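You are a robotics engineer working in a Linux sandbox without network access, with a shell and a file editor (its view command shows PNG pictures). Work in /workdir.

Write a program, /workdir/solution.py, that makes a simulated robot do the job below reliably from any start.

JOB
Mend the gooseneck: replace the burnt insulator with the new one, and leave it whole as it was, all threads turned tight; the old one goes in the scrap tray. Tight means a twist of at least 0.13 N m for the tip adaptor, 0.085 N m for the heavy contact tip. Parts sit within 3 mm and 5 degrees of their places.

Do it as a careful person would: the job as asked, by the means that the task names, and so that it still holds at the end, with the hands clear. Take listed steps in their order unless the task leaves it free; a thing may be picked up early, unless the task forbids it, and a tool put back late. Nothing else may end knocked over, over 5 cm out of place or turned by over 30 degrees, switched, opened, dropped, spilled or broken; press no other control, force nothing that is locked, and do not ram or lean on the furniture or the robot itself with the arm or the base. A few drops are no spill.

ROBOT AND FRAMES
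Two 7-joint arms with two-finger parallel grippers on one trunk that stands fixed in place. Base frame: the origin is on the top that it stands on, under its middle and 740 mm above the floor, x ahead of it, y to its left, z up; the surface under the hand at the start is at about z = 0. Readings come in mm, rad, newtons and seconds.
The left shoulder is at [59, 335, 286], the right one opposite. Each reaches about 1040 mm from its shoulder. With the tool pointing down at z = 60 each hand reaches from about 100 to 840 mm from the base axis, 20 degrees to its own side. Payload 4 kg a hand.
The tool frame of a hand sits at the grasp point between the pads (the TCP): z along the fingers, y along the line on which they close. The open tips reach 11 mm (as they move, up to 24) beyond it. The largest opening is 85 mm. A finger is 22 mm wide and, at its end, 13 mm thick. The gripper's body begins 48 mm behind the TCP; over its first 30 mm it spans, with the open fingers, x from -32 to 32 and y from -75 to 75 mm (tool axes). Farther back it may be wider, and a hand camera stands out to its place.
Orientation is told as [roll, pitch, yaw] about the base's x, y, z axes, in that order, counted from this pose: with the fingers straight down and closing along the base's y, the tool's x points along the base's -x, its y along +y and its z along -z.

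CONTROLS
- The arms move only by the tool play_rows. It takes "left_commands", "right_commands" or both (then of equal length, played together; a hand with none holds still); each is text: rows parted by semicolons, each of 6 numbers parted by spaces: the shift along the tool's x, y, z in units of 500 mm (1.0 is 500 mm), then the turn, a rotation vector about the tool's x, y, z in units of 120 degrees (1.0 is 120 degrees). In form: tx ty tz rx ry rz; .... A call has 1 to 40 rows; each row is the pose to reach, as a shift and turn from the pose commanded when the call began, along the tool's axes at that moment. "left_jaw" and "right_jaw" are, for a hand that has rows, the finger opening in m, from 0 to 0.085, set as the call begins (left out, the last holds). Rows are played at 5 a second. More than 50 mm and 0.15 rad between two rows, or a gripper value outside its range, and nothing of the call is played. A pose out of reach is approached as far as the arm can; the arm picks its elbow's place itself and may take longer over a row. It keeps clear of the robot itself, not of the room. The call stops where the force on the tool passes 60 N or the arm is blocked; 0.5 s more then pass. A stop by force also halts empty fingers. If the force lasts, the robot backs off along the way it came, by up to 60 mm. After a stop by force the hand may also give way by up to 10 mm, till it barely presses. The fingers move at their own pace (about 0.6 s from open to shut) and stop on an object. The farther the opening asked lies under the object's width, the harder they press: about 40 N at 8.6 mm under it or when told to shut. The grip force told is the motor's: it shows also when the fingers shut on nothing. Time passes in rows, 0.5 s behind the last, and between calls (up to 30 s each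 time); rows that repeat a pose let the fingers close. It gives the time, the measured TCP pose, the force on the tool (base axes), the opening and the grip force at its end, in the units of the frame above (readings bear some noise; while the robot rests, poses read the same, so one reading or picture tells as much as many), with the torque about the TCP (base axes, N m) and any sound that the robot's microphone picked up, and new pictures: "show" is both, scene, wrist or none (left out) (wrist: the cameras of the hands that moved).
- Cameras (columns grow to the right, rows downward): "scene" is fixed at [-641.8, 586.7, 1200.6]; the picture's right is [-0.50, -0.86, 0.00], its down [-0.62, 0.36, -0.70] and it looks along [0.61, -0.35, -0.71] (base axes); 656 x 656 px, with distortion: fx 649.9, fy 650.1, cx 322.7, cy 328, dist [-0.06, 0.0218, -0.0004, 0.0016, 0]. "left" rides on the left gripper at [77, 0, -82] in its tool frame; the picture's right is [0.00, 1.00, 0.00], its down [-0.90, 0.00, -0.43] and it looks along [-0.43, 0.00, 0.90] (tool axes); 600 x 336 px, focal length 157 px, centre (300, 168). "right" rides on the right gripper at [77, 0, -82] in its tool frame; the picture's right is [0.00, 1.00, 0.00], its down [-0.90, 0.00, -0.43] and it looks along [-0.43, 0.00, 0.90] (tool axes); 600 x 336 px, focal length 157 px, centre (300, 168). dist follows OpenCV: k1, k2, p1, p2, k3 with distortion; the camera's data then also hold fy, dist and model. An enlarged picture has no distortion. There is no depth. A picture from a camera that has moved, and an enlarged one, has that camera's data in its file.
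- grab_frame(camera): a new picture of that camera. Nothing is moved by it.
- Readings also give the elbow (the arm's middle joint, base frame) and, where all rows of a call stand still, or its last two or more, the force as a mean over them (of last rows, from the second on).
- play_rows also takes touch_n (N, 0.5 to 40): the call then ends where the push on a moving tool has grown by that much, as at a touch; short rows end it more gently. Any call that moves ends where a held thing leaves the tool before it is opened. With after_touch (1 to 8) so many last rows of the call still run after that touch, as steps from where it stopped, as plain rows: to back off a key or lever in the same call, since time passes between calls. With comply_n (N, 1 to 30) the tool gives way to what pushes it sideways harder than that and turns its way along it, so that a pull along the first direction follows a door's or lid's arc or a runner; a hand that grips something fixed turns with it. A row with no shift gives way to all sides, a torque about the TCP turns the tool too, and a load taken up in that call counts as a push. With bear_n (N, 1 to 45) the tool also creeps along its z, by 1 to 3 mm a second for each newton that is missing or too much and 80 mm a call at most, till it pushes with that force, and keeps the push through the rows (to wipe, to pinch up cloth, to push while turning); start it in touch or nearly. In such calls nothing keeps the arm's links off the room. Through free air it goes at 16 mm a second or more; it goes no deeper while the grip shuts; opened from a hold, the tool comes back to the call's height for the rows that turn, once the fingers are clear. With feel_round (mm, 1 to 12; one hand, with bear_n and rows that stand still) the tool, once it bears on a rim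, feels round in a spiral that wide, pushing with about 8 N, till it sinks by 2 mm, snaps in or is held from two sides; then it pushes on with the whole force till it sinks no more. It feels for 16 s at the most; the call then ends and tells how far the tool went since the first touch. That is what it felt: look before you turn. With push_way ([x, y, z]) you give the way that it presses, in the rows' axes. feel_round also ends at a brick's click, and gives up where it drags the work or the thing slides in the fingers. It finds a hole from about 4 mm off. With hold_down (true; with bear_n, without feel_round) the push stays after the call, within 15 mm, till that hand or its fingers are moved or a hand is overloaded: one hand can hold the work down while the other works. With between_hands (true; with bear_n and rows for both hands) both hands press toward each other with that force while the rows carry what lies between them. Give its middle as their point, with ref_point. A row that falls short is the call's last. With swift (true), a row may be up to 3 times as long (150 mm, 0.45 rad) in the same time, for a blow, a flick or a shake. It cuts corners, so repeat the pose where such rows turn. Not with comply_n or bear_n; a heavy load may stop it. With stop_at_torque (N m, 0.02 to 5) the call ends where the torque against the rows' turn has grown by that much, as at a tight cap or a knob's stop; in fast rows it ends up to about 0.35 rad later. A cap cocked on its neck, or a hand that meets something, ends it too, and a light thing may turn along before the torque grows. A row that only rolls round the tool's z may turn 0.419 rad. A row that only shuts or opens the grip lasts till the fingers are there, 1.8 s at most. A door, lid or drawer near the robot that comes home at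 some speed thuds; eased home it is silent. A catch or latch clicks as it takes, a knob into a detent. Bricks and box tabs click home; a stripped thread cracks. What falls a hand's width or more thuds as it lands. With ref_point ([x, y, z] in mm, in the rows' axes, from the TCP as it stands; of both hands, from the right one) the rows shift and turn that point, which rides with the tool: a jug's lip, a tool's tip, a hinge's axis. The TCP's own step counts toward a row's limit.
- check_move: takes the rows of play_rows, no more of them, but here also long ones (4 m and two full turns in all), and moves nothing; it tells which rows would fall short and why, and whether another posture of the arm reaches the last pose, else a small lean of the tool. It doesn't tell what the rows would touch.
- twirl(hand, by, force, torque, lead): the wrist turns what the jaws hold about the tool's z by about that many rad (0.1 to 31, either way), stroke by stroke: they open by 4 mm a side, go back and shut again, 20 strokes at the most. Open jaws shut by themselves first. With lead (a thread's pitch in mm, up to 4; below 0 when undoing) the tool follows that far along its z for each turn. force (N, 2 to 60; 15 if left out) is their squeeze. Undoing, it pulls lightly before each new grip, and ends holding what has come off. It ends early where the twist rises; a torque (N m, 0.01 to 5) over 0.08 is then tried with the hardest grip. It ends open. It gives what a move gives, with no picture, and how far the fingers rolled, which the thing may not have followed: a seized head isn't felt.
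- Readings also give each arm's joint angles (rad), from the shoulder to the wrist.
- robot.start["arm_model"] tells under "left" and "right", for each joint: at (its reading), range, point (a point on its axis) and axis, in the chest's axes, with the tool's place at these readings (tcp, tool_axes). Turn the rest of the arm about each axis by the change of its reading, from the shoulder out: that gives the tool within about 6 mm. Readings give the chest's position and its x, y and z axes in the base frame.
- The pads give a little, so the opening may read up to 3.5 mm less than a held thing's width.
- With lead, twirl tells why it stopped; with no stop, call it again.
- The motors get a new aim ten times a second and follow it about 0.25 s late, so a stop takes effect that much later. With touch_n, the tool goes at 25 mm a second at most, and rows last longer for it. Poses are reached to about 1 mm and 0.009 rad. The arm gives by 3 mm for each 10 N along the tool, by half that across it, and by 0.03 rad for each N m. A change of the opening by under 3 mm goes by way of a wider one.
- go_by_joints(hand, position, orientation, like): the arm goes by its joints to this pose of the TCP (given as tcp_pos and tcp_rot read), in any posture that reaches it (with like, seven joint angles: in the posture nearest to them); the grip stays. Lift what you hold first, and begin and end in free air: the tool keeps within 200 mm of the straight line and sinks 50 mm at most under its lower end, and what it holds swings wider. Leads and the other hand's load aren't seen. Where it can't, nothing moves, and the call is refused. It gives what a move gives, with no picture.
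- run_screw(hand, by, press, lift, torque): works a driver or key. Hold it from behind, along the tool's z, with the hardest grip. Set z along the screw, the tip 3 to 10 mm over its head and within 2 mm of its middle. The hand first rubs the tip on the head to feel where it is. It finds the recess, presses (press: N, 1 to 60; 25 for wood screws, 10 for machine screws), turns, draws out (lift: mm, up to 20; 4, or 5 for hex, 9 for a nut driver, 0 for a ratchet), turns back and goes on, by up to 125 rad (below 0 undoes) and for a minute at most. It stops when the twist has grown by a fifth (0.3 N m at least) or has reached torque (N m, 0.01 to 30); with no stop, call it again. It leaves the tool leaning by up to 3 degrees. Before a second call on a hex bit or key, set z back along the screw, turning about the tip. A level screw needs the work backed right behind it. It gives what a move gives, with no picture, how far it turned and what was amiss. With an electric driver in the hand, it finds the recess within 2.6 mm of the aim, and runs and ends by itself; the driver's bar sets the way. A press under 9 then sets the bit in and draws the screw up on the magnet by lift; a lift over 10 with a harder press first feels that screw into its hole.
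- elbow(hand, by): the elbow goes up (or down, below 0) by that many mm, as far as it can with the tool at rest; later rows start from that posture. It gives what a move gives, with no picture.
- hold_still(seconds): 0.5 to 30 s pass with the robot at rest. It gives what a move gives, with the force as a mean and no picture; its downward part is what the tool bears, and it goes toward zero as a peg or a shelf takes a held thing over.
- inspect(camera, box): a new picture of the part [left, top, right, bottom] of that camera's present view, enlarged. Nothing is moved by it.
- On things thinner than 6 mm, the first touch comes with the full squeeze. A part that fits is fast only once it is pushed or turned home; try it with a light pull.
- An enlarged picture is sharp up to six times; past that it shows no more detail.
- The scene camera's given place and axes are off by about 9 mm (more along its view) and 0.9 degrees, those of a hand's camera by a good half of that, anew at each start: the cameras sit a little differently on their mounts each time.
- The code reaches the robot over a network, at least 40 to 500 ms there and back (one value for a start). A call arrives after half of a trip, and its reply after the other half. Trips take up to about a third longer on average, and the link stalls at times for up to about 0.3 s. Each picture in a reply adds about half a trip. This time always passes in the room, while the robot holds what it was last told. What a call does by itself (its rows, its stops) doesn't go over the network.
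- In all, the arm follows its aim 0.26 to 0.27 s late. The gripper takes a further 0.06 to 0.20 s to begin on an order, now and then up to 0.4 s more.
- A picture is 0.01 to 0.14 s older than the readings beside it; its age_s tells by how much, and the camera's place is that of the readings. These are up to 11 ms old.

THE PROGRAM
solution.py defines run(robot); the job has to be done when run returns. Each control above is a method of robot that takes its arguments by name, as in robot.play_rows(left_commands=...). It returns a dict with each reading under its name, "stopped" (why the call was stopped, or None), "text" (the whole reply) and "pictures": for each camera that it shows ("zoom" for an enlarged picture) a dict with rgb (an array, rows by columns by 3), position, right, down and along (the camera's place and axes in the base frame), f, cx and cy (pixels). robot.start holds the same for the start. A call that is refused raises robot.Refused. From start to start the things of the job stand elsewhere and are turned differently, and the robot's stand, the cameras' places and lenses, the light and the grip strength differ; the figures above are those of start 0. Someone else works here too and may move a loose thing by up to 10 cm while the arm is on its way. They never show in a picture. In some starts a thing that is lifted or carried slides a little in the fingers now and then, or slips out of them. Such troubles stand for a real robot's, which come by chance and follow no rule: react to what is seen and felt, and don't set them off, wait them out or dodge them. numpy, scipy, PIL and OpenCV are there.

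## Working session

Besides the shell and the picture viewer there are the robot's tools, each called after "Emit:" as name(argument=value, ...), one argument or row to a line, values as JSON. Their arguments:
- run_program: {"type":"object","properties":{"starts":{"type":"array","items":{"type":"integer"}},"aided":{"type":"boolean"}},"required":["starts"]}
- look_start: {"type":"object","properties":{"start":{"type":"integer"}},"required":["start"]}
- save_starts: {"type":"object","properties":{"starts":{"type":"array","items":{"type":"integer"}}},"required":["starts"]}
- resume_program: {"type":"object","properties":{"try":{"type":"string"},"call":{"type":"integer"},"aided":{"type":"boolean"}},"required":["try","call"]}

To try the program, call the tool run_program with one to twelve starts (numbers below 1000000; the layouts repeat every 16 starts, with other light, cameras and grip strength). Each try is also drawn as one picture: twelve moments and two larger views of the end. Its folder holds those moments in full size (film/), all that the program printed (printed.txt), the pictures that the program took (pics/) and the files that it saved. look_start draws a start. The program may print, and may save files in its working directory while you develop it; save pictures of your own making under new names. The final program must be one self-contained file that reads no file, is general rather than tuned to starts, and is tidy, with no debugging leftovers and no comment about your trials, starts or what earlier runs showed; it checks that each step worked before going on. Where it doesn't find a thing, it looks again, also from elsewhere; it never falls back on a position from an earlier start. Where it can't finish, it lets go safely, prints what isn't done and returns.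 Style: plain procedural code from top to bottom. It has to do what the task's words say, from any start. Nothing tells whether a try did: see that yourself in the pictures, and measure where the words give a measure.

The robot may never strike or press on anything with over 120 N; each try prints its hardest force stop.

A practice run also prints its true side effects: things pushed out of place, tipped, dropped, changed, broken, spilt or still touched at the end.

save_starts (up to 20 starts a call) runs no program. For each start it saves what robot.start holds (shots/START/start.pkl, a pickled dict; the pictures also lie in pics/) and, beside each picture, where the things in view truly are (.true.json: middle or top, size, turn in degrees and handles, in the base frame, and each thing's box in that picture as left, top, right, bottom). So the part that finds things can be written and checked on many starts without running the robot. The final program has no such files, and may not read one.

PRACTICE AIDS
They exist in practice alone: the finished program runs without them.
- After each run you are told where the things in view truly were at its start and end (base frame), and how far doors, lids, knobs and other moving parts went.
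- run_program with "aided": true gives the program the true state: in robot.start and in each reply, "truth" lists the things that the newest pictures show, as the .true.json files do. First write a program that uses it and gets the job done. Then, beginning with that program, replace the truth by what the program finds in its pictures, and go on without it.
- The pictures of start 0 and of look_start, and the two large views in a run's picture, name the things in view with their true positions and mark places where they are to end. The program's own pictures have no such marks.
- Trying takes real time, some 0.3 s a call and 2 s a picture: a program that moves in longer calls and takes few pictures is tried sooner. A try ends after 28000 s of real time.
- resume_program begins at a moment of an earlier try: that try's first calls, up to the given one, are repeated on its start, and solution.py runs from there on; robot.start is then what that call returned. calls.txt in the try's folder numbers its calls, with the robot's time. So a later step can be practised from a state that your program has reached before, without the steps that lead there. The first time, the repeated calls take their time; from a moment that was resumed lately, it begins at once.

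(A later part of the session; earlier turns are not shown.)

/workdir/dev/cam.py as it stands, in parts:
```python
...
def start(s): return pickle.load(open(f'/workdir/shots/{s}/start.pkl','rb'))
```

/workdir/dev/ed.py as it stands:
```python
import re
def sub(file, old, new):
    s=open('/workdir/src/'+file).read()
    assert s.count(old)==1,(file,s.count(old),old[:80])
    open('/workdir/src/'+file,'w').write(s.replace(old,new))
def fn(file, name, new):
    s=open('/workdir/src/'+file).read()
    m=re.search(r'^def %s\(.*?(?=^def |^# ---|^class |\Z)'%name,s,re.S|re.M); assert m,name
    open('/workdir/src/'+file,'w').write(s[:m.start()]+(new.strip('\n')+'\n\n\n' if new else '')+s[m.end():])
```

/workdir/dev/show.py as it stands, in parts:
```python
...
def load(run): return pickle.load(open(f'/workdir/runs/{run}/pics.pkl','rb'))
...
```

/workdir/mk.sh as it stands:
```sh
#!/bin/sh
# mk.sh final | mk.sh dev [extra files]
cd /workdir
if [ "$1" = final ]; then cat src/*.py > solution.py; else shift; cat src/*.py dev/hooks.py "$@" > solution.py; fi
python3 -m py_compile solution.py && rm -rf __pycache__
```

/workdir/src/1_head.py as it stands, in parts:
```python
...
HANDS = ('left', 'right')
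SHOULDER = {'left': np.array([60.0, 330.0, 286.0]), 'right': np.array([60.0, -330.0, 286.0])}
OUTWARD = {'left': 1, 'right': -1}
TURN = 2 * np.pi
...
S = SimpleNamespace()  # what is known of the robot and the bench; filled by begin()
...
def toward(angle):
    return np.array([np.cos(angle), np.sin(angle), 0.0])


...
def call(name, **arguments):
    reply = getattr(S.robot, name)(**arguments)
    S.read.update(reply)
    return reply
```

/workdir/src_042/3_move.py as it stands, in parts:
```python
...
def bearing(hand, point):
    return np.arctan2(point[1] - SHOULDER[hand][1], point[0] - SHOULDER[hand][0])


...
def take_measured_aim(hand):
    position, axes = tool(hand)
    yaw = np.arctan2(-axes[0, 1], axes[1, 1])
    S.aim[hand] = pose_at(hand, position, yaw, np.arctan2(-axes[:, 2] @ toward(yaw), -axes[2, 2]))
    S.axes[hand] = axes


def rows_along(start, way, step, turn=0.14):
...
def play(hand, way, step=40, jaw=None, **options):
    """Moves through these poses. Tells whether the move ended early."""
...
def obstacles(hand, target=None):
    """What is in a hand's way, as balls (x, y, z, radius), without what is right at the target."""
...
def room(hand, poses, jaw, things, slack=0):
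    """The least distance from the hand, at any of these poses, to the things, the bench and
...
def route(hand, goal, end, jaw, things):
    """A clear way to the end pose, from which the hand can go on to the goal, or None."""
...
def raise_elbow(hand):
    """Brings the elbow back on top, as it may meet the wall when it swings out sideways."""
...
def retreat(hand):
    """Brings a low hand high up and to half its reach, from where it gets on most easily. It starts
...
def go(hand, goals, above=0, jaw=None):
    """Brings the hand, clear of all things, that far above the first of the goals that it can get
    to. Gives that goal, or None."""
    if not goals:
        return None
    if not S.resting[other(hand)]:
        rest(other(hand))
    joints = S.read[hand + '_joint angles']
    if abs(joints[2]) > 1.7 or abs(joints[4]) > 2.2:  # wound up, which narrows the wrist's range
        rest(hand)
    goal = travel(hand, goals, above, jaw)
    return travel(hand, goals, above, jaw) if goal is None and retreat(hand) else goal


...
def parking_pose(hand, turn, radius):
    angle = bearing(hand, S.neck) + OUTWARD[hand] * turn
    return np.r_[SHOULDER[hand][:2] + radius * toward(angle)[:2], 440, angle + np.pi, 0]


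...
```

Emit:
run_program(
  starts=[0,1,2,3,4,5,10,15],
  aided=true,
)

```text
start 0: the program ran to its end; ended at 471 s after 304 calls; force stops 0; side effects: tr insulator is still touched; picture: runs/043_start0/film.png
truly, at the start (base frame, mm): insulator middle [153.0, 58.0, 8.0], turned -95.0 degrees; push-on nozzle middle [42.0, 155.0, 165.0], turned -90.0 degrees; scrap top [82.0, -179.0, 4.0], turned -124.0 degrees; leaflet middle [272.0, 398.0, 133.0], turned -78.0 degrees
truly, at the end (base frame, mm): insulator middle [268.0, 38.0, 343.0], turned -154.0 degrees; gas diffuser middle [187.0, -67.0, 32.0], turned -55.0 degrees; spatter guard middle [279.0, 86.0, 7.0], turned 156.0 degrees; tip adaptor middle [187.0, -67.0, 20.0], turned -55.0 degrees; heavy contact tip middle [187.0, -67.0, 52.0], turned -54.0 degrees; push-on nozzle middle [-75.0, 155.0, 40.0], turned -137.0 degrees; burnt insulator middle [89.0, -187.0, 12.0], turned -83.0 degrees; scrap top [82.0, -179.0, 4.0], turned -124.0 degrees; grooved drive roll middle [292.0, -5.0, 10.0], turned -96.0 degrees
Setback: the guard slipped out of the fingers
Setback: the new insulator slipped out of the fingers
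Setback: it found no way there; nothing moved
Setback: it found no way there; nothing moved
Setback: it found no way there; nothing moved
Setback: it found no way there; nothing moved
Setback: it found no way there; nothing moved
Setback: it found no way there; nothing moved
Setback: it found no way there; nothing moved
Setback: it found no way there; nothing moved
Setback: it found no way there; nothing moved
Setback: it found no way there; nothing moved
Setback: it found no way there; nothing moved
Setback: it found no way there; nothing moved
Setback: it found no way there; nothing moved
Setback: it found no way there; nothing moved
Setback: it found no way there; nothing moved
Setback: it found no way there; nothing moved
Setback: it found no way there; nothing moved
Setback: it found no way there; nothing moved
Setback: it found no way there; nothing moved
Setback: it found no way there; nothing moved
Not done: put on the new insulator; set in the adaptor with diffuser and tip; turn the threads tight; put on the spatter guard; push on the nozzle.

start 1: the program ran to its end; ended at 738 s after 423 calls; force stops 0; side effects: none; picture: runs/043_start1/film.png
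truly, at the start (base frame, mm): insulator middle [190.0, -135.0, 8.0], turned 34.0 degrees; push-on nozzle middle [108.0, -205.0, 165.0], turned 90.0 degrees; scrap top [72.0, 135.0, 4.0], turned 103.0 degrees; inlet guide middle [198.0, 75.0, 20.0], turned 88.0 degrees
truly, at the end (base frame, mm): spatter guard middle [108.0, -205.0, 178.0], turned -45.0 degrees; heavy contact tip middle [108.0, -205.0, 182.0], turned 16.0 degrees; push-on nozzle middle [108.0, -205.0, 165.0], turned 90.0 degrees; burnt insulator middle [69.0, 140.0, 12.0], turned -42.0 degrees; scrap top [72.0, 135.0, 4.0], turned 103.0 degrees; scrap tray middle [72.0, 135.0, 13.0], turned 103.0 degrees; inlet guide middle [198.0, 75.0, 20.0], turned 88.0 degrees
Setback: the guard slipped out of the fingers
Setback: the burnt insulator slipped out of the fingers
The gooseneck is mended.

start 2: the program ran to its end; ended at 215 s after 163 calls; force stops 0; side effects: tr nozzle is still touched; picture: runs/043_start2/film.png
truly, at the start (base frame, mm): insulator middle [258.0, -177.0, 8.0], turned -85.0 degrees; push-on nozzle middle [158.0, -155.0, 165.0], turned 90.0 degrees
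truly, at the end (base frame, mm): insulator middle [258.0, -177.0, 8.0], turned -85.0 degrees; gas diffuser middle [158.0, -155.0, 162.0], turned 90.0 degrees; spatter guard middle [158.0, -155.0, 178.0], turned 90.0 degrees; tip adaptor middle [158.0, -155.0, 150.0], turned 90.0 degrees; heavy contact tip middle [158.0, -155.0, 182.0], turned 90.0 degrees; push-on nozzle middle [362.0, 35.0, 354.0], turned -88.0 degrees; burnt insulator middle [158.0, -155.0, 133.0], turned 90.0 degrees; scrap top [47.0, 164.0, 4.0], turned 75.0 degrees; inlet guide middle [248.0, 125.0, 20.0], turned 88.0 degrees
Setback: the nozzle slipped out of the fingers
Setback: it found no way there; nothing moved
Setback: it found no way there; nothing moved
Setback: it found no way there; nothing moved
Setback: it found no way there; nothing moved
Setback: it found no way there; nothing moved
Setback: it found no way there; nothing moved
Setback: it found no way there; nothing moved
Setback: it found no way there; nothing moved
Setback: it found no way there; nothing moved
Setback: it found no way there; nothing moved
Setback: it found no way there; nothing moved
Setback: it found no way there; nothing moved
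Setback: it found no way there; nothing moved
Setback: it found no way there; nothing moved
Setback: it found no way there; nothing moved
Setback: it found no way there; nothing moved
Setback: it found no way there; nothing moved
Setback: it found no way there; nothing moved
Setback: it found no way there; nothing moved
Setback: it found no way there; nothing moved
Not done: take off the nozzle; take off the spatter guard; loosen the tip adaptor; unscrew the adaptor with diffuser and tip; put the burnt insulator in the scrap tray; put on the new insulator; set in the adaptor with diffuser and tip; turn the threads tight; put on the spatter guard; push on the nozzle.

start 3: the program ran to its end; ended at 754 s after 406 calls; force stops 0; side effects: none; picture: runs/043_start3/film.png
truly, at the start (base frame, mm): insulator middle [286.0, 198.0, 8.0], turned 152.0 degrees; heavy contact tip middle [210.0, 292.0, 182.0], turned -135.0 degrees; push-on nozzle middle [210.0, 292.0, 165.0], turned -135.0 degrees; scrap top [173.0, 74.0, 4.0], turned -122.0 degrees; grooved drive roll middle [274.0, 2.0, 10.0], turned -141.0 degrees; leaflet middle [565.0, 223.0, 133.0], turned -150.0 degrees
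truly, at the end (base frame, mm): insulator middle [210.0, 292.0, 133.0], turned -155.0 degrees; spatter guard middle [211.0, 292.0, 178.0], turned -45.0 degrees; heavy contact tip middle [210.0, 292.0, 182.0], turned -144.0 degrees; push-on nozzle middle [210.0, 292.0, 165.0], turned 165.0 degrees; burnt insulator middle [173.0, 68.0, 12.0], turned -117.0 degrees; scrap top [173.0, 74.0, 4.0], turned -122.0 degrees
Setback: the guard slipped out of the fingers
Setback: the new insulator slipped out of the fingers
The gooseneck is mended.

start 4: the program ran to its end; ended at 864 s after 484 calls; force stops 0; side effects: none; picture: runs/043_start4/film.png
truly, at the start (base frame, mm): insulator middle [203.0, -194.0, 8.0], turned 160.0 degrees; heavy contact tip middle [203.0, -285.0, 182.0], turned -45.0 degrees; push-on nozzle middle [203.0, -285.0, 165.0], turned -45.0 degrees; scrap top [442.0, -482.0, 4.0], turned -56.0 degrees; leaflet middle [319.0, -28.0, 133.0], turned -41.0 degrees; inlet guide middle [337.0, -547.0, 20.0], turned -47.0 degrees; grooved drive roll middle [493.0, -221.0, 10.0], turned -51.0 degrees; scrap tray middle [442.0, -482.0, 13.0], turned -56.0 degrees
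truly, at the end (base frame, mm): insulator middle [203.0, -285.0, 133.0], turned -97.0 degrees; gas diffuser middle [203.0, -285.0, 162.0], turned -51.0 degrees; spatter guard middle [203.0, -286.0, 178.0], turned -166.0 degrees; heavy contact tip middle [203.0, -285.0, 182.0], turned -75.0 degrees; push-on nozzle middle [203.0, -285.0, 165.0], turned -46.0 degrees; burnt insulator middle [446.0, -487.0, 12.0], turned 22.0 degrees; scrap top [442.0, -482.0, 4.0], turned -56.0 degrees; leaflet middle [319.0, -28.0, 133.0], turned -41.0 degrees
Setback: the new insulator slipped out of the fingers
Setback: the fingers do not get round the new insulator
The gooseneck is mended.

start 5: the program ran to its end; ended at 665 s after 457 calls; force stops 0; side effects: none; picture: runs/043_start5/film.png
truly, at the start (base frame, mm): insulator middle [306.0, -204.0, 8.0], turned -3.0 degrees; heavy contact tip middle [203.0, -285.0, 182.0], turned -45.0 degrees; push-on nozzle middle [203.0, -285.0, 165.0], turned -45.0 degrees; scrap top [518.0, -395.0, 4.0], turned -16.0 degrees; leaflet middle [371.0, 20.0, 133.0], turned -40.0 degrees; inlet guide middle [337.0, -547.0, 20.0], turned -47.0 degrees; scrap tray middle [518.0, -395.0, 13.0], turned -16.0 degrees; grooved drive roll middle [493.0, -221.0, 10.0], turned -51.0 degrees
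truly, at the end (base frame, mm): insulator middle [203.0, -285.0, 133.0], turned 5.0 degrees; gas diffuser middle [203.0, -285.0, 162.0], turned -150.0 degrees; spatter guard middle [202.0, -285.0, 178.0], turned 98.0 degrees; tip adaptor middle [203.0, -285.0, 150.0], turned -150.0 degrees; heavy contact tip middle [203.0, -285.0, 182.0], turned -173.0 degrees; push-on nozzle middle [203.0, -285.0, 165.0], turned -47.0 degrees; burnt insulator middle [528.0, -399.0, 12.0], turned -69.0 degrees; scrap top [518.0, -395.0, 4.0], turned -16.0 degrees
Setback: the guard slipped out of the fingers
Setback: the left arm was held up
Setback: the guard slipped out of the fingers
The gooseneck is mended.

start 10: the program ran to its end; ended at 562 s after 402 calls; force stops 0; side effects: none; picture: runs/043_start10/film.png
truly, at the start (base frame, mm): insulator middle [31.0, 159.0, 8.0], turned -153.0 degrees; heavy contact tip middle [210.0, 292.0, 182.0], turned -135.0 degrees; push-on nozzle middle [210.0, 292.0, 165.0], turned -135.0 degrees; scrap top [142.0, 45.0, 4.0], turned -135.0 degrees; leaflet middle [555.0, 228.0, 133.0], turned -142.0 degrees; grooved drive roll middle [274.0, 2.0, 10.0], turned -141.0 degrees; scrap tray middle [142.0, 45.0, 13.0], turned -135.0 degrees
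truly, at the end (base frame, mm): spatter guard middle [210.0, 292.0, 178.0], turned -139.0 degrees; heavy contact tip middle [210.0, 292.0, 182.0], turned 43.0 degrees; push-on nozzle middle [210.0, 292.0, 165.0], turned -114.0 degrees; burnt insulator middle [137.0, 45.0, 12.0], turned -133.0 degrees; scrap top [142.0, 45.0, 4.0], turned -135.0 degrees
Setback: the head slipped out of the fingers
Setback: the new insulator slipped out of the fingers
The gooseneck is mended.

start 15: the program ran to its end; ended at 651 s after 362 calls; force stops 0; side effects: none; picture: runs/043_start15/film.png
truly, at the start (base frame, mm): insulator middle [195.0, 49.0, 8.0], turned 13.0 degrees; push-on nozzle middle [92.0, 105.0, 165.0], turned -90.0 degrees; scrap top [100.0, -129.0, 4.0], turned 97.0 degrees; leaflet middle [290.0, 414.0, 133.0], turned -90.0 degrees; grooved drive roll middle [342.0, -55.0, 10.0], turned -96.0 degrees
truly, at the end (base frame, mm): insulator middle [92.0, 105.0, 133.0], turned 36.0 degrees; spatter guard middle [92.0, 105.0, 178.0], turned -99.0 degrees; heavy contact tip middle [92.0, 105.0, 182.0], turned -24.0 degrees; push-on nozzle middle [92.0, 105.0, 165.0], turned -90.0 degrees; burnt insulator middle [97.0, -129.0, 12.0], turned -75.0 degrees; scrap top [100.0, -129.0, 4.0], turned 97.0 degrees; inlet guide middle [2.0, -175.0, 20.0], turned -92.0 degrees; scrap tray middle [100.0, -129.0, 13.0], turned 97.0 degrees
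Setback: the guard slipped out of the fingers
Setback: the new insulator slipped out of the fingers
The gooseneck is mended.
```

```bash
cd /workdir; for s in 0 2; do echo == $s; grep -v refine runs/043_start$s/log.txt | tail -n +1 | awk '/> rest/{last=NR} {l[NR]=$0} END{for(i=1;i<=NR;i++) if (l[i] ~ /> rest/) {c++; idx[c]=i}; s=idx[c-20]; for(i=s-22;i<s+8;i++) print l[i]}' | sed -E 's/ +/ /g' | cut -c1-200; done
```

```text
== 0
 88.0 #67 = go right [13] 55 35.6 -> [ 41.55 154.52 197.5 2.66 0. ]
 89.1 #70 . r [ 40. 154.5 252.8] [-0. 0. 2.66] F [-0.4, 0.7, -0.1] Mz -0.01 w 36.0 e25 J1.5,0.5,-0.2,1.4,0.1,1.2,-2.2 
 90.1 #71 . r [ 41.8 155. 252.9] [-0. 0. 2.66] F [0.3, 0.9, 0.1] Mz -0.01 w 36.0 e26 J1.5,0.5,-0.2,1.4,0.1,1.2,-2.2 
 93.5 #72 . r [ 43.7 155. 197.3] [0. 0. 2.66] F [-0.4, 0.4, -0.5] Mz 0.01 w 36.0 e26 J1.5,0.5,-0.2,1.5,0.1,1.1,-2.2 {'touch_n': 3} 
 93.5 #72 = lower right [ 41.55 154.52 197.5 2.66 0. ] 0 4 -> 0.0
 94.8 #73 . r [ 43.9 154.9 197.3] [0. 0. 2.66] F [-0.3, -0.4, -0.2] Mz 0.01 w 20.6 e26 J1.5,0.5,-0.2,1.5,0.1,1.1,-2.2 {'right_jaw': 0.0} 
 97.0 #74 . r [ 43.3 155.1 247.7] [0. 0. 2.66] F [-0.1, -0.5, -0.3] Mz -0.03 w 20.6 e27 J1.5,0.5,-0.2,1.4,0.1,1.2,-2.2 
 97.0 #74 INJECT low guard
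 105.7 #76 . r [197.8 -73. 47.8] [-0. 1.15 -0.61] F [0.2, 0.7, 0.6] Mz 0.02 w 20.0 e297 J2.5,-1.8,1.8,2.1,0.8,1.1,1.4 
 106.7 #77 . r [197.8 -73.1 47.8] [-0. 1.15 -0.61] F [0.3, 0.5, -0.9] Mz -0.01 w 45.2 e297 J2.5,-1.8,1.8,2.1,0.8,1.1,1.4 {'right_jaw': 0.045} 
 107.7 #78 . r [196.9 -75.4 107.1] [-0. 1.15 -0.61] F [0.4, -0.3, 0.0] Mz -0.01 w 45.2 e302 J2.6,-1.7,1.6,2.1,0.7,1.1,1.3 
 109.8 #79 . r [196.9 -75.5 106.8] [-0. 1.15 -0.61] F [-0.1, 0.2, 0.1] Mz -0.01 w 0.0 e296 J2.6,-1.7,1.6,2.1,0.7,1.1,1.3 {'right_jaw': 0.0} 
 109.8 #79 SETBACK the guard slipped out of the fingers
 109.8 #79 > back_off
 111.2 #80 . r [196.9 -75.5 106.7] [-0. 1.15 -0.61] F [0.1, -0.1, 0.0] Mz 0.01 w 46.3 e296 J2.6,-1.7,1.6,2.1,0.7,1.1,1.3 {'right_jaw': np.float64(0.046)} 
 112.8 #81 . r [198.6 -74.3 177.6] [-0. 1.15 -0.61] F [0.6, -0.2, -0.1] Mz 0.07 w 46.3 e300 J2.6,-1.6,1.5,2.1,0.5,1.1,1.2 
 112.8 #81 > take_off guard
 112.8 #81 > grab guard right
 112.8 #81 > search guard
 116.8 #82 . r [199. -74.8 177.4] [-0. 1.15 -0.61] F [1.0, 0.0, 0.5] Mz -0.02 w 46.3 e82 J3.0,-0.8,2.7,2.1,-0.6,1.2,2.7 {'hand': 'right', 'by': 330.7374311489186} 
 121.3 #84 . r [197.6 -75.8 289.5] [ 0. 0. -2.06] F [0.2, -0.2, 0.5] Mz -0.03 w 85.3 e-259 J2.3,0.7,2.1,2.0,-0.6,1.6,1.0 {'right_jaw': 0.085} 
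 121.3 #84 = go right [17] -> [196.9 -75.5 290. 4.23 0. ]
 121.3 #93 > rest right
 135.2 #94 . r [197.6 -75.8 289.5] [ 0. 0. -2.06] F [0.7, -0.3, 0.4] Mz 0.0 w 85.3 e-259 J2.3,0.7,2.1,2.0,-0.6,1.6,1.0 
 137.9 #95 . r [197.8 -75.5 290.3] [ 0. 0. -2.06] F [0.2, -0.1, -0.1] Mz 0.0 w 85.3 e-52 J3.0,0.1,2.1,2.0,-0.1,1.2,0.2 {'hand': 'right', 'by': 106.26993536778005} 
 140.4 #97 . r [359.8 -33.2 359.6] [ 0. 0. -2.37] F [-1.0, -1.0, -0.7] Mz 0.02 w 85.3 e147 J3.1,-0.5,1.8,1.4,0.5,1.6,-0.5 
 145.8 #98 . r [ 50.9 -100.5 440. ] [-0. 0. -1.53] F [0.9, -0.1, 0.6] Mz 0.03 w 85.3 e-4 J1.5,-0.2,-0.1,1.6,-0.0,1.7,0.0 {'hand': 'right'} 
 149.7 #100 . r [ 238.7 -100.9 84.4] [ 0. -0.01 -2.23] F [-0.1, 0.8, 0.0] Mz 0.01 w 35.5 e-16 J1.0,0.4,0.2,2.3,-0.1,0.5,0.2 {'right_jaw': 0.0356} 
 149.7 #100 = go right [17] 55 35.6 -> [ 239.15 -100.5 26.5 4.06 0. ]
 150.9 #103 . r [239.2 -99.7 83.4] [ 0. -0.01 -2.23] F [0.2, 0.2, -0.2] Mz -0.01 w 35.5 e-16 J1.0,0.4,0.2,2.3,-0.2,0.5,0.2 
== 2











 0.0 #0 layout 2 [('new insulator', 'low'), ('nozzle', 'low')]
 0.0 #0 > find_the_gooseneck
 1.0 #2 . l [367.5 1.6 454.2] [0. 0. 0.] F [-0.4, -0.3, -1.3] Mz 0.03 w 85.3 e-28 J0.7,0.4,-0.2,0.9,0.1,1.8,2.3 
 2.4 #4 . l [367.8 2.2 454.8] [0. 0. 0.23] F [0.1, 0.5, -0.3] Mz 0.0 w 85.3 e-20 J0.7,0.4,-0.2,0.9,0.1,1.8,2.0 
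 6.5 #7 . l [367.1 2. 454.6] [ 0. -0. 2.33] F [0.2, 0.4, -0.5] Mz -0.01 w 85.3 e2 J0.9,0.4,0.1,0.9,-0.1,1.8,0.0 
 10.7 #10 . l [367.1 1.7 454.1] [ 0. 0. -1.86] F [1.2, 1.0, -0.1] Mz -0.01 w 85.3 e41 J1.1,0.4,0.6,1.0,-0.2,1.9,-1.9 
 12.7 #13 . r [ 375.1 -509.2 379.8] [0. 0. 0.53] F [-0.5, 0.7, -0.3] Mz 0.01 w 85.1 e-12 J-0.1,0.1,0.5,1.5,-0.1,1.5,-2.0 
 16.9 #16 . r [ 375.4 -508.4 379.7] [ 0. -0. 2.62] F [0.0, 0.5, -0.7] Mz -0.02 w 85.1 e-6 J-0.2,0.1,0.3,1.5,-0.0,1.5,0.0 
 21.1 #19 . r [ 375.4 -508.7 379.8] [ 0. 0. -1.56] F [-0.7, -0.5, 0.0] Mz -0.02 w 85.1 e-3 J-0.4,0.1,0.2,1.5,-0.0,1.5,2.1 
 21.1 #20 = find_gooseneck [6] -> [ 160. -160. 1.6] T([158.0, -155.0, 165.0] tilt 0 yaw 90.0 @20)
 21.1 #20 > measure_the_gooseneck
 21.1 #20 > rest right
 30.0 #21 . r [ 266.5 -432.1 439.6] [0. 0. 2.68] F [-0.4, 0.0, 0.6] Mz 0.0 w 85.1 e-9 J-0.6,-0.2,-0.1,1.6,-0.0,1.7,0.0 {'hand': 'right'} 
 33.3 #22 . r [ 22.1 -748.8 440.3] [-0. 0. 1.48] F [-0.8, 0.2, 0.5] Mz 0.02 w 85.1 e-14 J-1.5,0.3,0.2,1.1,-0.1,1.8,0.1 {'hand': 'right'} 
 37.1 #24 . l [ 159.3 -159.4 244.2] [ 0. -0. -2.75] F [0.3, -0.8, -0.2] Mz 0.01 w 50.6 e28 J1.5,0.5,0.3,1.4,-0.1,1.3,-1.6 {'left_jaw': 0.05} 
 37.1 #24 = go left [17] -> [ 160. -160. 245. 3.53 0. ]
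 37.1 #24 > align_camera left nozzle
 38.7 #26 . l [ 158.6 -159.2 291. ] [ 0. -0. -2.75] F [-0.4, 0.1, -0.2] Mz 0.03 w 50.6 e24 J1.5,0.5,0.3,1.3,-0.1,1.4,-1.7 
 38.7 #26 = go left [2] -> [ 160. -160. 290. 3.53 0. ]
```

```bash
cd /workdir; grep -v refine runs/043_start5/log.txt | awk '{l[NR]=$0} /held up/{h=NR} END{for(i=h-22;i<h+14;i++) print l[i]}' | sed -E 's/ +/ /g' | cut -c1-260; echo; grep -v refine runs/043_start4/log.txt | awk '{l[NR]=$0} /do not get round/{h=NR} END{for(i=h-12;i<h+4;i++) print l[i]}' | sed -E 's/ +/ /g' | cut -c1-220;  dev/lg 043_start4 200 | awk '/do not get round/{p=1} p' | grep -v "refine\|\[0\]" | head -30
```

```text
 147.2 #102 = go left [6] 45 -> [ -72.55 -153.3 25.8 0.61 0. ]
 148.3 #103 . l [ -72.6 -153.3 72. ] [0. 0. 0.61] F [0.7, -0.6, 0.7] Mz -0.03 w 20.0 e-39 J1.7,0.7,-0.2,1.6,0.2,0.8,0.5 
 152.6 #104 . l [ -71.4 -151.5 32.7] [0. 0. 0.61] F [1.4, -0.4, 1.4] Mz 0.02 w 20.0 e-41 J1.7,0.8,-0.2,1.7,0.2,0.7,0.5 {'touch_n': 3} ['TOUCH']
 152.6 #104 = lower left [ -72.55 -153.3 25.8 0.61 0. ] 16 2.5 -> 6.9
 152.6 #104 > release left [ -80.75 -159. 10.3 0.61 1.57]
 153.6 #105 . l [ -72.4 -151.9 32.4] [0. 0. 0.61] F [-0.1, -0.1, 0.7] Mz -0.02 w 35.5 e-40 J1.7,0.8,-0.2,1.7,0.2,0.7,0.5 {'left_jaw': 0.0356} 
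 155.3 #106 . l [ -72.5 -150.8 88.6] [0. 0. 0.61] F [0.4, -0.8, 0.5] Mz -0.01 w 35.5 e-40 J1.7,0.7,-0.2,1.6,0.2,0.8,0.5 
 155.3 #107 > grab guard left
 159.3 #109 . l [ -84.7 -160.1 83.2] [-0. -0.55 0.61] F [-1.0, 0.5, -0.3] Mz -0.02 w 35.5 e-95 J1.8,1.1,-0.6,1.0,0.7,1.7,0.2 {'left_jaw': 0.0356} 
 159.3 #109 = go left [3] 55 35.6 -> [ -85.58 -160.58 28.21 0.6 -0.55]
 160.6 #112 . l [ -84.7 -160.2 83.3] [-0. -0.55 0.61] F [0.2, 0.1, -0.8] Mz 0.0 w 35.5 e-99 J1.8,1.1,-0.6,1.0,0.7,1.7,0.2 
 161.7 #113 . l [ -85.6 -160.2 83.1] [-0. -0.55 0.61] F [0.4, 0.1, -0.2] Mz 0.01 w 35.5 e-96 J1.8,1.1,-0.6,1.0,0.7,1.7,0.2 
 165.1 #114 . l [ -85.6 -161.6 27.7] [-0. -0.55 0.61] F [0.4, -0.4, 0.3] Mz 0.02 w 35.5 e-100 J1.8,1.2,-0.6,1.0,0.8,1.6,0.2 {'touch_n': 3} 
 165.1 #114 = lower left [ -85.21 -159.99 28.21 0.62 -0.55] 0 4 -> 0.0
 166.4 #115 . l [ -85.6 -161.7 27.9] [-0. -0.55 0.61] F [0.1, -0.2, -0.1] Mz 0.03 w 19.9 e-100 J1.8,1.2,-0.6,1.0,0.8,1.6,0.2 {'left_jaw': 0.0} 
 168.2 #116 . l [ -84.4 -160.1 63.5] [-0. -0.55 0.61] F [-0.1, 0.3, -0.8] Mz 0.03 w 19.9 e-94 J1.8,1.2,-0.6,1.0,0.7,1.7,0.2 
 168.2 #116 > set_down left left
 168.2 #116 = go left [0] 45 -> None
 168.2 #116 = go left [0] 45 -> None
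 168.2 #116 = go left [0] 45 -> None
 169.6 #117 . l [ -84.4 -160. 63.1] [-0. -0.55 0.61] F [-0.1, 0.0, 0.2] Mz -0.01 w 19.9 e-96 J1.8,1.2,-0.6,1.0,0.7,1.7,0.2 {'hand': 'left', 'by': 29.095876259370357} ['left hand out of reach, approached as far as the arm can: row 1']
 173.2 #119 . l [ -97.1 -136.4 72.7] [-0.03 0.81 -0.12] F [0.4, 0.1, -1.4] Mz 0.04 w 19.9 e-257 J0.8,1.4,-1.4,1.7,0.7,0.9,1.2 ['the left upper arm leant on something, up to 54 N', 'stopped in row 14 (left hand): the arm was blocked (upper arm on something outs
 173.2 #119 SETBACK the left arm was held up
 173.2 #119 > back_off
 174.8 #120 . l [ -99.1 -136.5 123.6] [-0.01 0.8 -0.1 ] F [-0.2, -0.4, 0.3] Mz 0.01 w 19.9 e-259 J0.8,1.4,-1.4,1.7,0.7,0.9,1.1 
 174.8 #120 > set_down left left
 174.8 #120 = go left [0] 45 -> None
 174.8 #120 = go left [0] 45 -> None
 174.8 #120 = go left [0] 45 -> None
 179.1 #121 . l [ -99.1 -136.6 123.9] [-0.01 0.8 -0.1 ] F [1.0, 0.1, -0.3] Mz 0.0 w 19.9 e-58 J1.3,0.8,-0.3,1.7,-0.7,1.0,2.3 {'hand': 'left', 'by': 202.1447136776549} 
 180.9 #123 . l [-104.4 -129.2 67.1] [-0.01 1.02 -0.2 ] F [0.3, -0.6, -0.7] Mz 0.01 w 19.9 e-78 J1.2,1.1,-0.3,1.6,-0.7,1.1,2.5 
 180.9 #123 = go left [6] 45 -> [-102.79 -128.44 21.76 -0.2 1.02]
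 182.0 #124 . l [-102.7 -128. 67.1] [-0.01 1.02 -0.2 ] F [-0.3, 0.2, -0.8] Mz -0.01 w 19.9 e-79 J1.2,1.1,-0.3,1.6,-0.7,1.1,2.5 
 186.8 #125 . l [-101.5 -128.3 22. ] [-0.01 1.02 -0.2 ] F [-0.9, -0.6, 0.9] Mz -0.01 w 19.9 e-81 J1.2,1.2,-0.3,1.6,-0.7,1.0,2.5 {'touch_n': 3} ['TOUCH']
 186.8 #125 = lower left [-102.79 -128.44 21.76 -0.2 1.02] 16 2.5 -> 0.2
 186.8 #125 > release left [-120. -125. 0. -3.13 0. ]

 415.1 #267 . check left hand would fall short: row 26, 27, 28, 29, 30 (row 26: the arm would meet the other arm; short by 37.0 mm and 0.0 rad; no clear posture reaches the last pose from here; it does with the tool turn
 415.1 #268 . check left hand would fall short: row 31, 32, 33, 34, 35 (row 31: the arm would meet the other arm; short by 37.0 mm and 0.0 rad; no clear posture reaches the last pose from here; it does with the tool turn
 415.1 #269 . check left hand would fall short: row 32, 33, 34, 35, 36 (row 32: the arm would meet the other arm; short by 35.0 mm and 0.0 rad; no clear posture reaches the last pose from here; it does with the tool turn
 436.9 #271 . l [ 168.2 -241. 128.5] [0. 0.75 1.77] F [-0.1, 0.6, -1.0] Mz -0.01 w 35.7 e-1 J1.4,0.6,0.0,2.1,0.1,-0.3,-0.1 {'left_jaw': 0.036} 
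 436.9 #271 = go left [11] 55 36.0 -> [ 166.64 -241.56 74.14 1.76 0.75]
 439.2 #274 . l [ 168.2 -241.1 128.5] [0. 0.75 1.77] F [-0.3, -0.2, -0.2] Mz 0.04 w 35.7 e-1 J1.4,0.6,0.0,2.1,0.1,-0.3,-0.1 
 440.6 #275 . l [ 166.9 -241.8 128.7] [0. 0.75 1.77] F [0.0, 0.5, 0.5] Mz 0.0 w 35.7 e0 J1.4,0.6,0.0,2.1,0.1,-0.3,-0.1 
 444.3 #276 . l [ 167. -241.5 73.6] [0. 0.75 1.77] F [0.0, 0.9, 0.2] Mz 0.02 w 35.7 e1 J1.4,0.7,0.0,2.1,0.0,-0.5,-0.1 {'touch_n': 3} 
 444.3 #276 = lower left [ 166.88 -242.07 74.14 1.76 0.75] 0 4 -> 0.0
 448.1 #277 . l [ 172.8 -274.9 39.3] [0. 0.75 1.77] F [-0.4, 0.3, 0.1] Mz 0.05 w 35.7 e1 J1.4,0.8,0.0,2.0,0.0,-0.5,-0.1 {'touch_n': 3} ['TOUCH']
 449.5 #278 . l [ 172.8 -274.8 38.1] [0. 0.75 1.77] F [0.5, 0.1, 0.7] Mz 0.02 w 0.3 e4 J1.4,0.8,0.0,2.0,0.0,-0.5,-0.1 {'left_jaw': 0.0} 
 451.8 #279 . l [ 166.6 -241.9 74.1] [0. 0.75 1.77] F [0.6, -0.2, -0.4] Mz -0.01 w 36.1 e0 J1.4,0.7,0.0,2.1,0.0,-0.5,-0.1 {'left_jaw': 0.036} 
 451.8 #279 SETBACK the fingers do not get round the new insulator
 451.8 #279 > back_off
 453.3 #280 . l [ 166.8 -241.7 74.1] [0. 0.75 1.77] F [0.4, 0.8, -0.9] Mz 0.01 w 46.1 e0 J1.4,0.7,0.0,2.1,0.0,-0.5,-0.1 {'left_jaw': np.float64(0.046)} 
 455.4 #281 . l [ 166.9 -243.9 143.3] [0. 0.75 1.77] F [0.5, 1.0, 0.0] Mz -0.01 w 46.1 e0 J1.4,0.6,0.0,2.1,0.0,-0.2,-0.0 
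 451.8 #279    SETBACK the fingers do not get round the new insulator
 451.8 #279  > back_off
 455.4 #281  > put_on new insulator
 455.4 #281   > grab new insulator left
 455.4 #281    > search new insulator
 459.8 #283     = go left [17] -> [ 176.7  -292.1   290.      1.76    0.  ]
 476.4 #293     = go left [17] -> [ 176.7  -292.1   290.      0.36    0.  ]
 496.7 #303     = go left [17] -> [ 176.7  -292.1   290.      3.16    0.  ]
 522.9 #322    = go left [4] 55 36.0 -> [ 163.47 -247.95   58.86    1.76    1.05]
 530.2 #327    = lower left [ 164.82 -246.98   58.86    1.76    1.05] 0 4 -> 0.0
 539.7 #330   > set_down left left
 551.9 #347    = go left [6] 45 -> None
 551.9 #349    = go left [5] 45 -> None
 551.9 #361    = go left [5] 45 -> None
 566.3 #363    = go left [2] 45 -> [ 224.   -168.88   33.7     2.96    0.6 ]
 572.6 #365    = lower left [ 224.   -168.88   33.7     2.96    0.6 ] 16 2.5 -> 0.8
 572.6 #365    > release left [ 230.   -170.      4.57   -0.18    0.45]
 575.9 #368   > grab new insulator left
 582.7 #370    = go left [12] 55 36.0 -> [ 231.92 -169.39   26.5     0.51    0.  ]
 589.9 #375    = lower left [ 231.42 -170.14   26.5     0.51    0.  ] 0 4 -> 0.0
 600.0 #380   = go left [8] 35 -> [ 202.2  -285.81  151.69    1.46    0.  ]
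 605.7 #382   = lower left [ 202.2  -285.81  151.69    1.46    0.  ] 3 2.5 -> -0.2
 605.7 #382   > release left [ 202.37 -284.29  125.      0.      0.  ]
 608.9 #385  > put_on head
 608.9 #385   > grab head left
 617.7 #389    = go left [6] 55 33.4 -> [ -75.75 -154.75   69.5     0.97    0.  ]
 624.9 #394    = lower left [ -75.5  -154.25   69.5     0.97    0.  ] 0 4 -> 0.0
 636.7 #401   = go left [8] 35 -> [ 202.41 -283.96  203.9     1.46   -0.  ]
 642.0 #403   = lower left [ 202.41 -283.96  203.9     1.46   -0.  ] 3 2.5 -> 3.3
 659.8 #404   > release left [ 202.37 -284.29  134.5     0.      0.  ]
```

```bash
cd /workdir; for s in 0 2; do echo == $s; grep -v "refine\|check" runs/043_start$s/log.txt | awk '{l[NR]=$0} /back_off/{if (l[NR-1] ~ /> rest/ || l[NR-2] ~ /> rest/ || l[NR-3] ~ /> rest/ || l[NR-4] ~ /> rest/) if (!h) h=NR} END{for(i=h-24;i<h+12;i++) print l[i]}' | sed -E 's/ +/ /g' | cut -c1-200; done; grep -n "go_by_joints" runs/043_start2/calls.txt | head
```

```text
== 0
 412.9 #245 . r [152.2 100.2 64.5] [ 0. -0.55 2.77] F [-0.5, -0.5, -0.3] Mz 0.03 w 20.4 e10 J1.0,0.7,-0.0,1.9,-0.7,0.8,-0.8 
 412.9 #245 > set_down right right
 419.5 #247 . r [174.6 133.6 65.5] [ 0. 1.02 -1.07] F [-0.2, -0.7, -0.3] Mz -0.01 w 20.4 e95 J0.5,1.0,-0.3,2.2,1.3,-0.7,0.1 
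 419.5 #247 = go right [1] 45 -> [173.77 133.67 20.61 5.21 1.02]
 420.5 #248 . r [173.4 133. 65.1] [-0. 1.02 -1.08] F [0.4, 0.6, 0.4] Mz 0.03 w 20.4 e95 J0.5,1.0,-0.3,2.2,1.3,-0.7,0.1 
 425.2 #249 . r [172.6 133.4 22.1] [ 0. 1.02 -1.08] F [0.5, 0.9, 0.2] Mz -0.01 w 20.4 e92 J0.5,1.1,-0.3,2.2,1.2,-0.8,0.2 {'touch_n': 3} ['TOUCH']
 425.2 #249 = lower right [173.77 133.67 20.61 5.21 1.02] 16 2.5 -> 1.5
 425.2 #249 > release right [165. 150. 0. -0.78 0. ]
 426.4 #250 . r [173.4 132.8 22.1] [ 0. 1.02 -1.08] F [-0.7, 0.7, -0.2] Mz -0.01 w 36.5 e91 J0.5,1.1,-0.3,2.2,1.2,-0.8,0.2 {'right_jaw': 0.036} 
 427.9 #251 . r [174.6 131.7 78.2] [ 0. 1.02 -1.07] F [0.4, 0.8, 0.1] Mz 0.0 w 36.5 e95 J0.5,0.9,-0.4,2.2,1.3,-0.7,0.1 
 427.9 #252 > grab new insulator right
 429.5 #253 . r [174.4 131.8 78.1] [ 0. 1.02 -1.07] F [-0.4, 0.1, 0.3] Mz 0.0 w 36.5 e49 J0.6,0.9,-0.2,2.2,1.3,-0.9,0.0 {'hand': 'right', 'by': 14.800045033277058} 
 434.5 #255 . r [164. 145.9 81. ] [-0. -0. 0.68] F [0.0, -0.3, 0.4] Mz 0.0 w 36.5 e-79 J1.7,0.7,0.5,1.7,2.7,-0.8,-0.3 {'right_jaw': 0.036} 
 434.5 #255 = go right [5] 55 36.0 -> [164.5 147.75 26.5 6.96 0. ]
 435.7 #258 . r [164. 146. 81.3] [-0. -0. 0.68] F [-0.7, -0.4, -0.6] Mz 0.03 w 36.5 e-76 J1.7,0.7,0.5,1.7,2.7,-0.8,-0.3 
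 436.7 #259 . r [165. 147.7 80.9] [-0. -0. 0.67] F [0.7, -0.3, -0.1] Mz 0.0 w 36.5 e-77 J1.7,0.7,0.5,1.7,2.7,-0.8,-0.3 
 440.1 #260 . r [166.4 147.5 24.5] [-0. 0. 0.67] F [0.3, 0.6, 0.0] Mz 0.0 w 36.5 e-75 J1.6,0.8,0.4,1.7,2.7,-0.7,-0.3 {'touch_n': 3} 
 440.1 #260 = lower right [164.5 147.75 26.5 6.96 0. ] 0 4 -> 0.0
 441.3 #261 . r [166.7 147.8 25.6] [-0. 0. 0.67] F [-0.3, 0.0, 0.3] Mz 0.03 w 20.8 e-77 J1.6,0.8,0.4,1.7,2.7,-0.7,-0.3 {'right_jaw': 0.0} 
 443.1 #262 . r [165.3 148.6 61.6] [-0. 0. 0.67] F [-0.6, -0.2, -0.3] Mz -0.01 w 20.8 e-81 J1.7,0.8,0.5,1.7,2.7,-0.8,-0.3 
 443.1 #262 > rest right
 443.9 #263 . r [164.5 147.3 61.4] [-0. 0. 0.67] F [0.4, 0.4, 0.1] Mz 0.0 w 20.8 e-80 J1.7,0.8,0.5,1.7,2.7,-0.8,-0.3 
 445.2 #264 . r [164.5 147.2 61.5] [-0. 0. 0.67] F [0.4, -0.7, 0.3] Mz -0.01 w 20.8 e-41 J1.5,0.7,0.3,1.7,2.9,-0.8,-0.5 {'hand': 'right', 'by': 12.31531932373224} 
 450.5 #266 . r [267.6 36.5 360.5] [ 0. -0.01 -2.09] F [0.4, -1.1, -0.4] Mz -0.02 w 20.8 e-140 J1.9,0.5,1.4,1.4,2.7,-1.6,-2.7 
 450.5 #266 > back_off
 451.4 #267 . r [267.5 36.5 360.4] [ 0. -0.01 -2.09] F [0.0, -0.6, 1.1] Mz -0.02 w 20.8 e-140 J1.9,0.5,1.4,1.4,2.7,-1.6,-2.7 
 451.4 #267 > set_down right right
 451.4 #267 > rest right
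 451.4 #267 > back_off
 452.5 #268 . r [267.5 36.5 360.4] [ 0. -0.01 -2.09] F [0.0, 0.9, 1.1] Mz 0.0 w 20.8 e-140 J1.9,0.5,1.4,1.4,2.7,-1.6,-2.7 
 452.5 #268 > set_down right right
 452.5 #268 > rest right
 452.5 #268 > back_off
 453.7 #269 . r [267.5 36.6 360.4] [ 0. -0.01 -2.09] F [-0.5, 0.0, 0.2] Mz -0.02 w 20.8 e-140 J1.9,0.5,1.4,1.4,2.7,-1.6,-2.7 
 453.7 #269 > set_down right right
 453.7 #269 > rest right
== 2
 157.5 #104 > set_down left left
 162.8 #106 . l [266.8 -36. 98.9] [-0. 1.02 1.38] F [0.1, -0.6, -1.4] Mz 0.01 w 27.1 e-80 J0.2,0.9,-0.3,2.4,1.3,-0.8,0.2 
 162.8 #106 = go left [6] 45 -> [267.76 -36.15 54.74 1.37 1.02]
 163.8 #107 . l [268.2 -35.9 99.4] [-0. 1.02 1.38] F [0.8, -0.6, -1.5] Mz -0.03 w 27.1 e-77 J0.2,0.8,-0.3,2.4,1.3,-0.8,0.2 
 168.9 #108 . l [269. -36.1 51.1] [-0. 1.02 1.38] F [-0.3, -0.2, 0.6] Mz 0.0 w 27.1 e-79 J0.2,1.0,-0.3,2.4,1.2,-0.9,0.3 {'touch_n': 3} ['TOUCH']
 168.9 #108 = lower left [267.76 -36.15 54.74 1.37 1.02] 16 2.5 -> -3.6
 168.9 #108 > release left [265. -50. 0. -1.4 0. ]
 169.9 #109 . l [269. -36. 51.] [-0. 1.02 1.38] F [0.0, 0.2, 0.3] Mz 0.0 w 43.8 e-78 J0.2,1.0,-0.3,2.4,1.2,-0.9,0.3 {'left_jaw': 0.043} 
 171.8 #110 . l [269.4 -36.9 123.4] [-0. 1.02 1.37] F [1.7, 0.9, -0.6] Mz 0.02 w 43.8 e-84 J0.1,0.8,-0.4,2.4,1.3,-0.8,0.1 
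 171.8 #111 > grab nozzle left
 173.4 #112 . l [269.3 -37.1 123.4] [-0. 1.02 1.37] F [0.3, 0.4, -0.2] Mz 0.0 w 43.8 e-40 J0.3,0.7,-0.2,2.4,1.4,-0.9,0.0 {'hand': 'left', 'by': 11.48451658465126} 
 177.2 #114 . l [266. -50.5 119.7] [-0. 0. 1.38] F [0.4, -0.4, 0.7] Mz 0.01 w 43.8 e78 J1.4,0.6,0.5,1.8,2.8,-0.8,-2.1 {'left_jaw': 0.043} 
 177.2 #114 = go left [17] 72 43 -> [266.5 -50.75 48. 1.38 0. ]
 178.5 #117 . l [265.7 -51.7 119.7] [-0. 0. 1.38] F [-0.3, -0.9, -0.2] Mz 0.01 w 43.8 e77 J1.4,0.6,0.5,1.8,2.8,-0.8,-2.1 
 179.5 #118 . l [266.6 -50.5 119.3] [-0. 0. 1.38] F [0.7, 0.5, 0.3] Mz 0.0 w 43.8 e76 J1.4,0.6,0.5,1.8,2.8,-0.8,-2.1 
 183.8 #119 . l [267.2 -50.3 47.6] [-0. 0. 1.38] F [0.0, -0.8, 0.5] Mz 0.03 w 43.8 e78 J1.4,0.7,0.5,1.9,2.6,-0.7,-2.0 {'touch_n': 3} 
 183.8 #119 = lower left [266. -51. 48. 1.37 0. ] 0 4 -> 0.0
 184.8 #120 . l [267. -50. 47.2] [0. 0. 1.38] F [-0.9, 0.7, 0.0] Mz 0.02 w 27.3 e78 J1.4,0.7,0.5,1.9,2.6,-0.7,-2.0 {'left_jaw': 0.0} 
 186.7 #121 . l [266.7 -50.1 83. ] [-0. 0. 1.38] F [-0.4, 0.3, -1.3] Mz -0.02 w 27.3 e78 J1.4,0.6,0.5,1.9,2.7,-0.7,-2.0 
 186.7 #121 > set_down left left
 186.7 #121 > rest left
 187.8 #122 . l [265.8 -51.1 82.2] [-0. 0. 1.38] F [-0.1, -0.1, -0.5] Mz 0.0 w 27.3 e78 J1.4,0.6,0.5,1.9,2.7,-0.7,-2.1 
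 189.0 #123 . l [266.2 -51.1 82.3] [-0. 0. 1.38] F [-0.3, -0.1, -1.6] Mz -0.01 w 27.3 e51 J1.3,0.6,0.3,1.9,2.8,-0.7,-2.2 {'hand': 'left', 'by': 10.779338699822347} 
 192.4 #125 . l [361.1 35.2 360.8] [ 0. -0. 2.37] F [0.3, 0.0, -1.2] Mz 0.01 w 27.3 e145 J1.6,0.5,1.4,1.4,2.7,-1.6,-2.6 
 192.4 #125 > back_off
 193.3 #126 . l [361.2 35.2 360.8] [ 0. -0. 2.37] F [0.1, 0.2, -0.8] Mz -0.01 w 27.3 e146 J1.6,0.5,1.4,1.4,2.7,-1.6,-2.6 
 193.3 #126 > set_down left left
 193.3 #126 > rest left
 193.3 #126 > back_off
 194.6 #127 . l [361.2 35.2 360.8] [ 0. -0. 2.37] F [0.3, -0.4, -1.9] Mz 0.0 w 27.3 e146 J1.6,0.5,1.4,1.4,2.7,-1.6,-2.6 
 194.6 #127 > set_down left left
 194.6 #127 > rest left
 194.6 #127 > back_off
 195.8 #128 . l [361.2 35.2 360.8] [ 0. -0. 2.37] F [-0.2, -0.8, -1.1] Mz 0.0 w 27.3 e146 J1.6,0.5,1.4,1.4,2.7,-1.6,-2.6 
 195.8 #128 > set_down left left
 195.8 #128 > rest left
21:21 30.0 s go_by_joints
22:22 33.3 s go_by_joints
```

```bash
cd /workdir; python3 - <<'E'
import pickle,glob
f=glob.glob('shots/*/start.pkl')[0]
s=pickle.load(open(f,'rb'))
print([j['range'] for j in s['arm_model']['left']['joints']] if 'joints' in s['arm_model']['left'] else s['arm_model']['left'])
E
cat > /tmp/e.py <<'E'
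exec(open('dev/ed.py').read())
M = '3_move.py'
fn(M, 'travel', '''def follow(hand, way, jaw):
    """Plays a way through the air; in pieces if the hand leans, as the elbow then tends to swing out.
    Tells whether it got to the end."""
    rows = rows_along(S.aim[hand], way, 40)
    leaning = max(abs(S.aim[hand][4]), abs(way[-1][4])) > 0.2
    for piece in np.array_split(rows, 1 + leaning * (len(rows) // 6)):
        raise_elbow(hand)
        if play(hand, piece, jaw=jaw):
            return False
    return True


def travel(hand, goals, above=0, jaw=None):
    raise_elbow(hand)
    things, width = obstacles(hand), max(jaw or 0, S.read[hand + '_grip_width'])
    for goal in goals[:30]:
        way = abs(goal[3] - S.aim[hand][3]) < 4.7 and route(hand, goal, goal + above * Z, width, things)
        if way:
            S.resting[hand] = False
            if follow(hand, way, jaw):
                S.arrival[hand] = goal
                return goal
    return None
''')
sub(M, '''    if abs(joints[2]) > 1.7 or abs(joints[4]) > 2.2:  # wound up, which narrows the wrist's range
''', '''    if not S.load[hand] and (abs(joints[2]) > 1.7 or joints[5] < 0):  # this narrows the wrist's range
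''')
fn(M, 'rest', '''def go_by_joints(hand, pose, like):
    """Goes to a high pose in a posture like these angles of the joints after the first one.
    Where that is refused, the hand stays as it is."""
    try:
        call('go_by_joints', hand=hand, position=pose[:3].tolist(),
             orientation=[0, pose[4], (pose[3] + np.pi) % TURN - np.pi],
             like=[OUTWARD[hand] * (np.pi - pose[3]), *like])
    except S.robot.Refused as refusal:
        print('The %s arm stays where it is: %s' % (hand, refusal))
    take_measured_aim(hand)


def unflip_wrist(hand):
    """Rolls the wrist back if it has turned over, which only a straight one can do on the spot."""
    roll, bend = S.read[hand + '_joint angles'][4:6]
    angle = bearing(hand, S.aim[hand])
    straight = np.r_[SHOULDER[hand][:2] + 411 * toward(angle)[:2], 386, angle + np.pi, 1.07]
    if bend < 0 and S.aim[hand][2] > 340:
        for wrist in (roll, 0):
            go_by_joints(hand, straight, [-0.33, 0, 2.4, wrist, 0, -wrist])


def rest(hand):
    """Draws the arm back out of the other one's way. The helper, whose base may be close to the
    gooseneck, goes on to lean away from it."""
    retreat(hand)
    unflip_wrist(hand)
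    poses = [parking_pose(hand, 1.5, 230), parking_pose(hand, 2.7, 420)]
    if hand == S.worker or room(hand, poses, 85, obstacles(hand)) < 30:
        poses = [parking_pose(hand, 0, 230)]
    for pose in poses:
        go_by_joints(hand, pose, [0, 0, 1.4, 0, 1.76, 0])
    S.resting[hand] = True
''')
E
python3 /tmp/e.py; tail -c 200 src/3_move.py | cat -A | tail -5; awk 'length>110' src/*.py
cat > /tmp/t.py <<'E'

def run(robot):
    robot.start.setdefault('pictures', {})
    S.robot, S.read = robot, dict(robot.start)
    S.aim, S.axes = {}, {}
    S.load = dict.fromkeys(HANDS); S.mount = {h: np.zeros(6) for h in HANDS}; S.wood = {}
    for h in HANDS: take_measured_aim(h)
    hand = 'left' if S.read['left_joint angles'][5] < 0 else 'right'
    S.neck = np.array([158, -155, 1.57]) if hand == 'left' else np.array([42, 155, -1.57])
    print(S.read[hand + '_joint angles'])
    unflip_wrist(hand)
    print(S.read[hand + '_joint angles'], S.read[hand + '_elbow'])
    go_by_joints(hand, parking_pose(hand, 0, 230), [0, 0, 1.4, 0, 1.76, 0])
    print(S.read[hand + '_joint angles'], S.read[hand + '_grip_width'])
E
./mk.sh dev /tmp/t.py; sed -n 122,130p runs/043_start2/calls.txt
```

```text
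{'at': [-1.43833, -0.30508, -0.92031, 1.54531, -0.24696, 1.77849, -2.65273], 'range': [[-3.05433, 3.05433], [-2.19911, 2.19911], [-3.05433, 3.05433], [0.03491, 2.53073], [-3.05433, 3.05433], [-2.04204, 2.04204], [-3.05433, 3.05433]], 'point': [[60.0, 330.0, -128.3], [54.7, 330.7, 0.0], [40.0, 268.9, 200.7], [34.8, 200.9, 399.8], [218.1, 291.4, 441.3], [309.7, 340.0, 463.1], [309.8, 339.8, 295.7]], 'axis': [[0.0, 0.0, -1.0], [-0.9912, 0.1322, 0.0], [-0.0397, -0.2978, 0.9538], [-0.5, 0.8324, 0.2391], [0.8638, 0.4596, 0.2063], [-0.4697, 0.8828, -0.0002], [0.0001, -0.0002, -1.0]], 'slides': [False, False, False, False, False, False, False], 'tcp': [309.8, 339.8, 153.6], 'tool_axes': [[-1.0, -0.0001, -0.0001], [-0.0001, 1.0, -0.0002], [0.0001, -0.0002, -1.0]]}
    for pose in poses:$
        go_by_joints(hand, pose, [0, 0, 1.4, 0, 1.76, 0])$
    S.resting[hand] = True$
$
$
122 187.8 s play_rows
123 189.0 s elbow
124 189.1 s check_move
125 192.4 s play_rows
126 193.3 s play_rows
127 194.6 s play_rows
128 195.8 s play_rows
129 197.0 s play_rows
130 198.2 s play_rows
```

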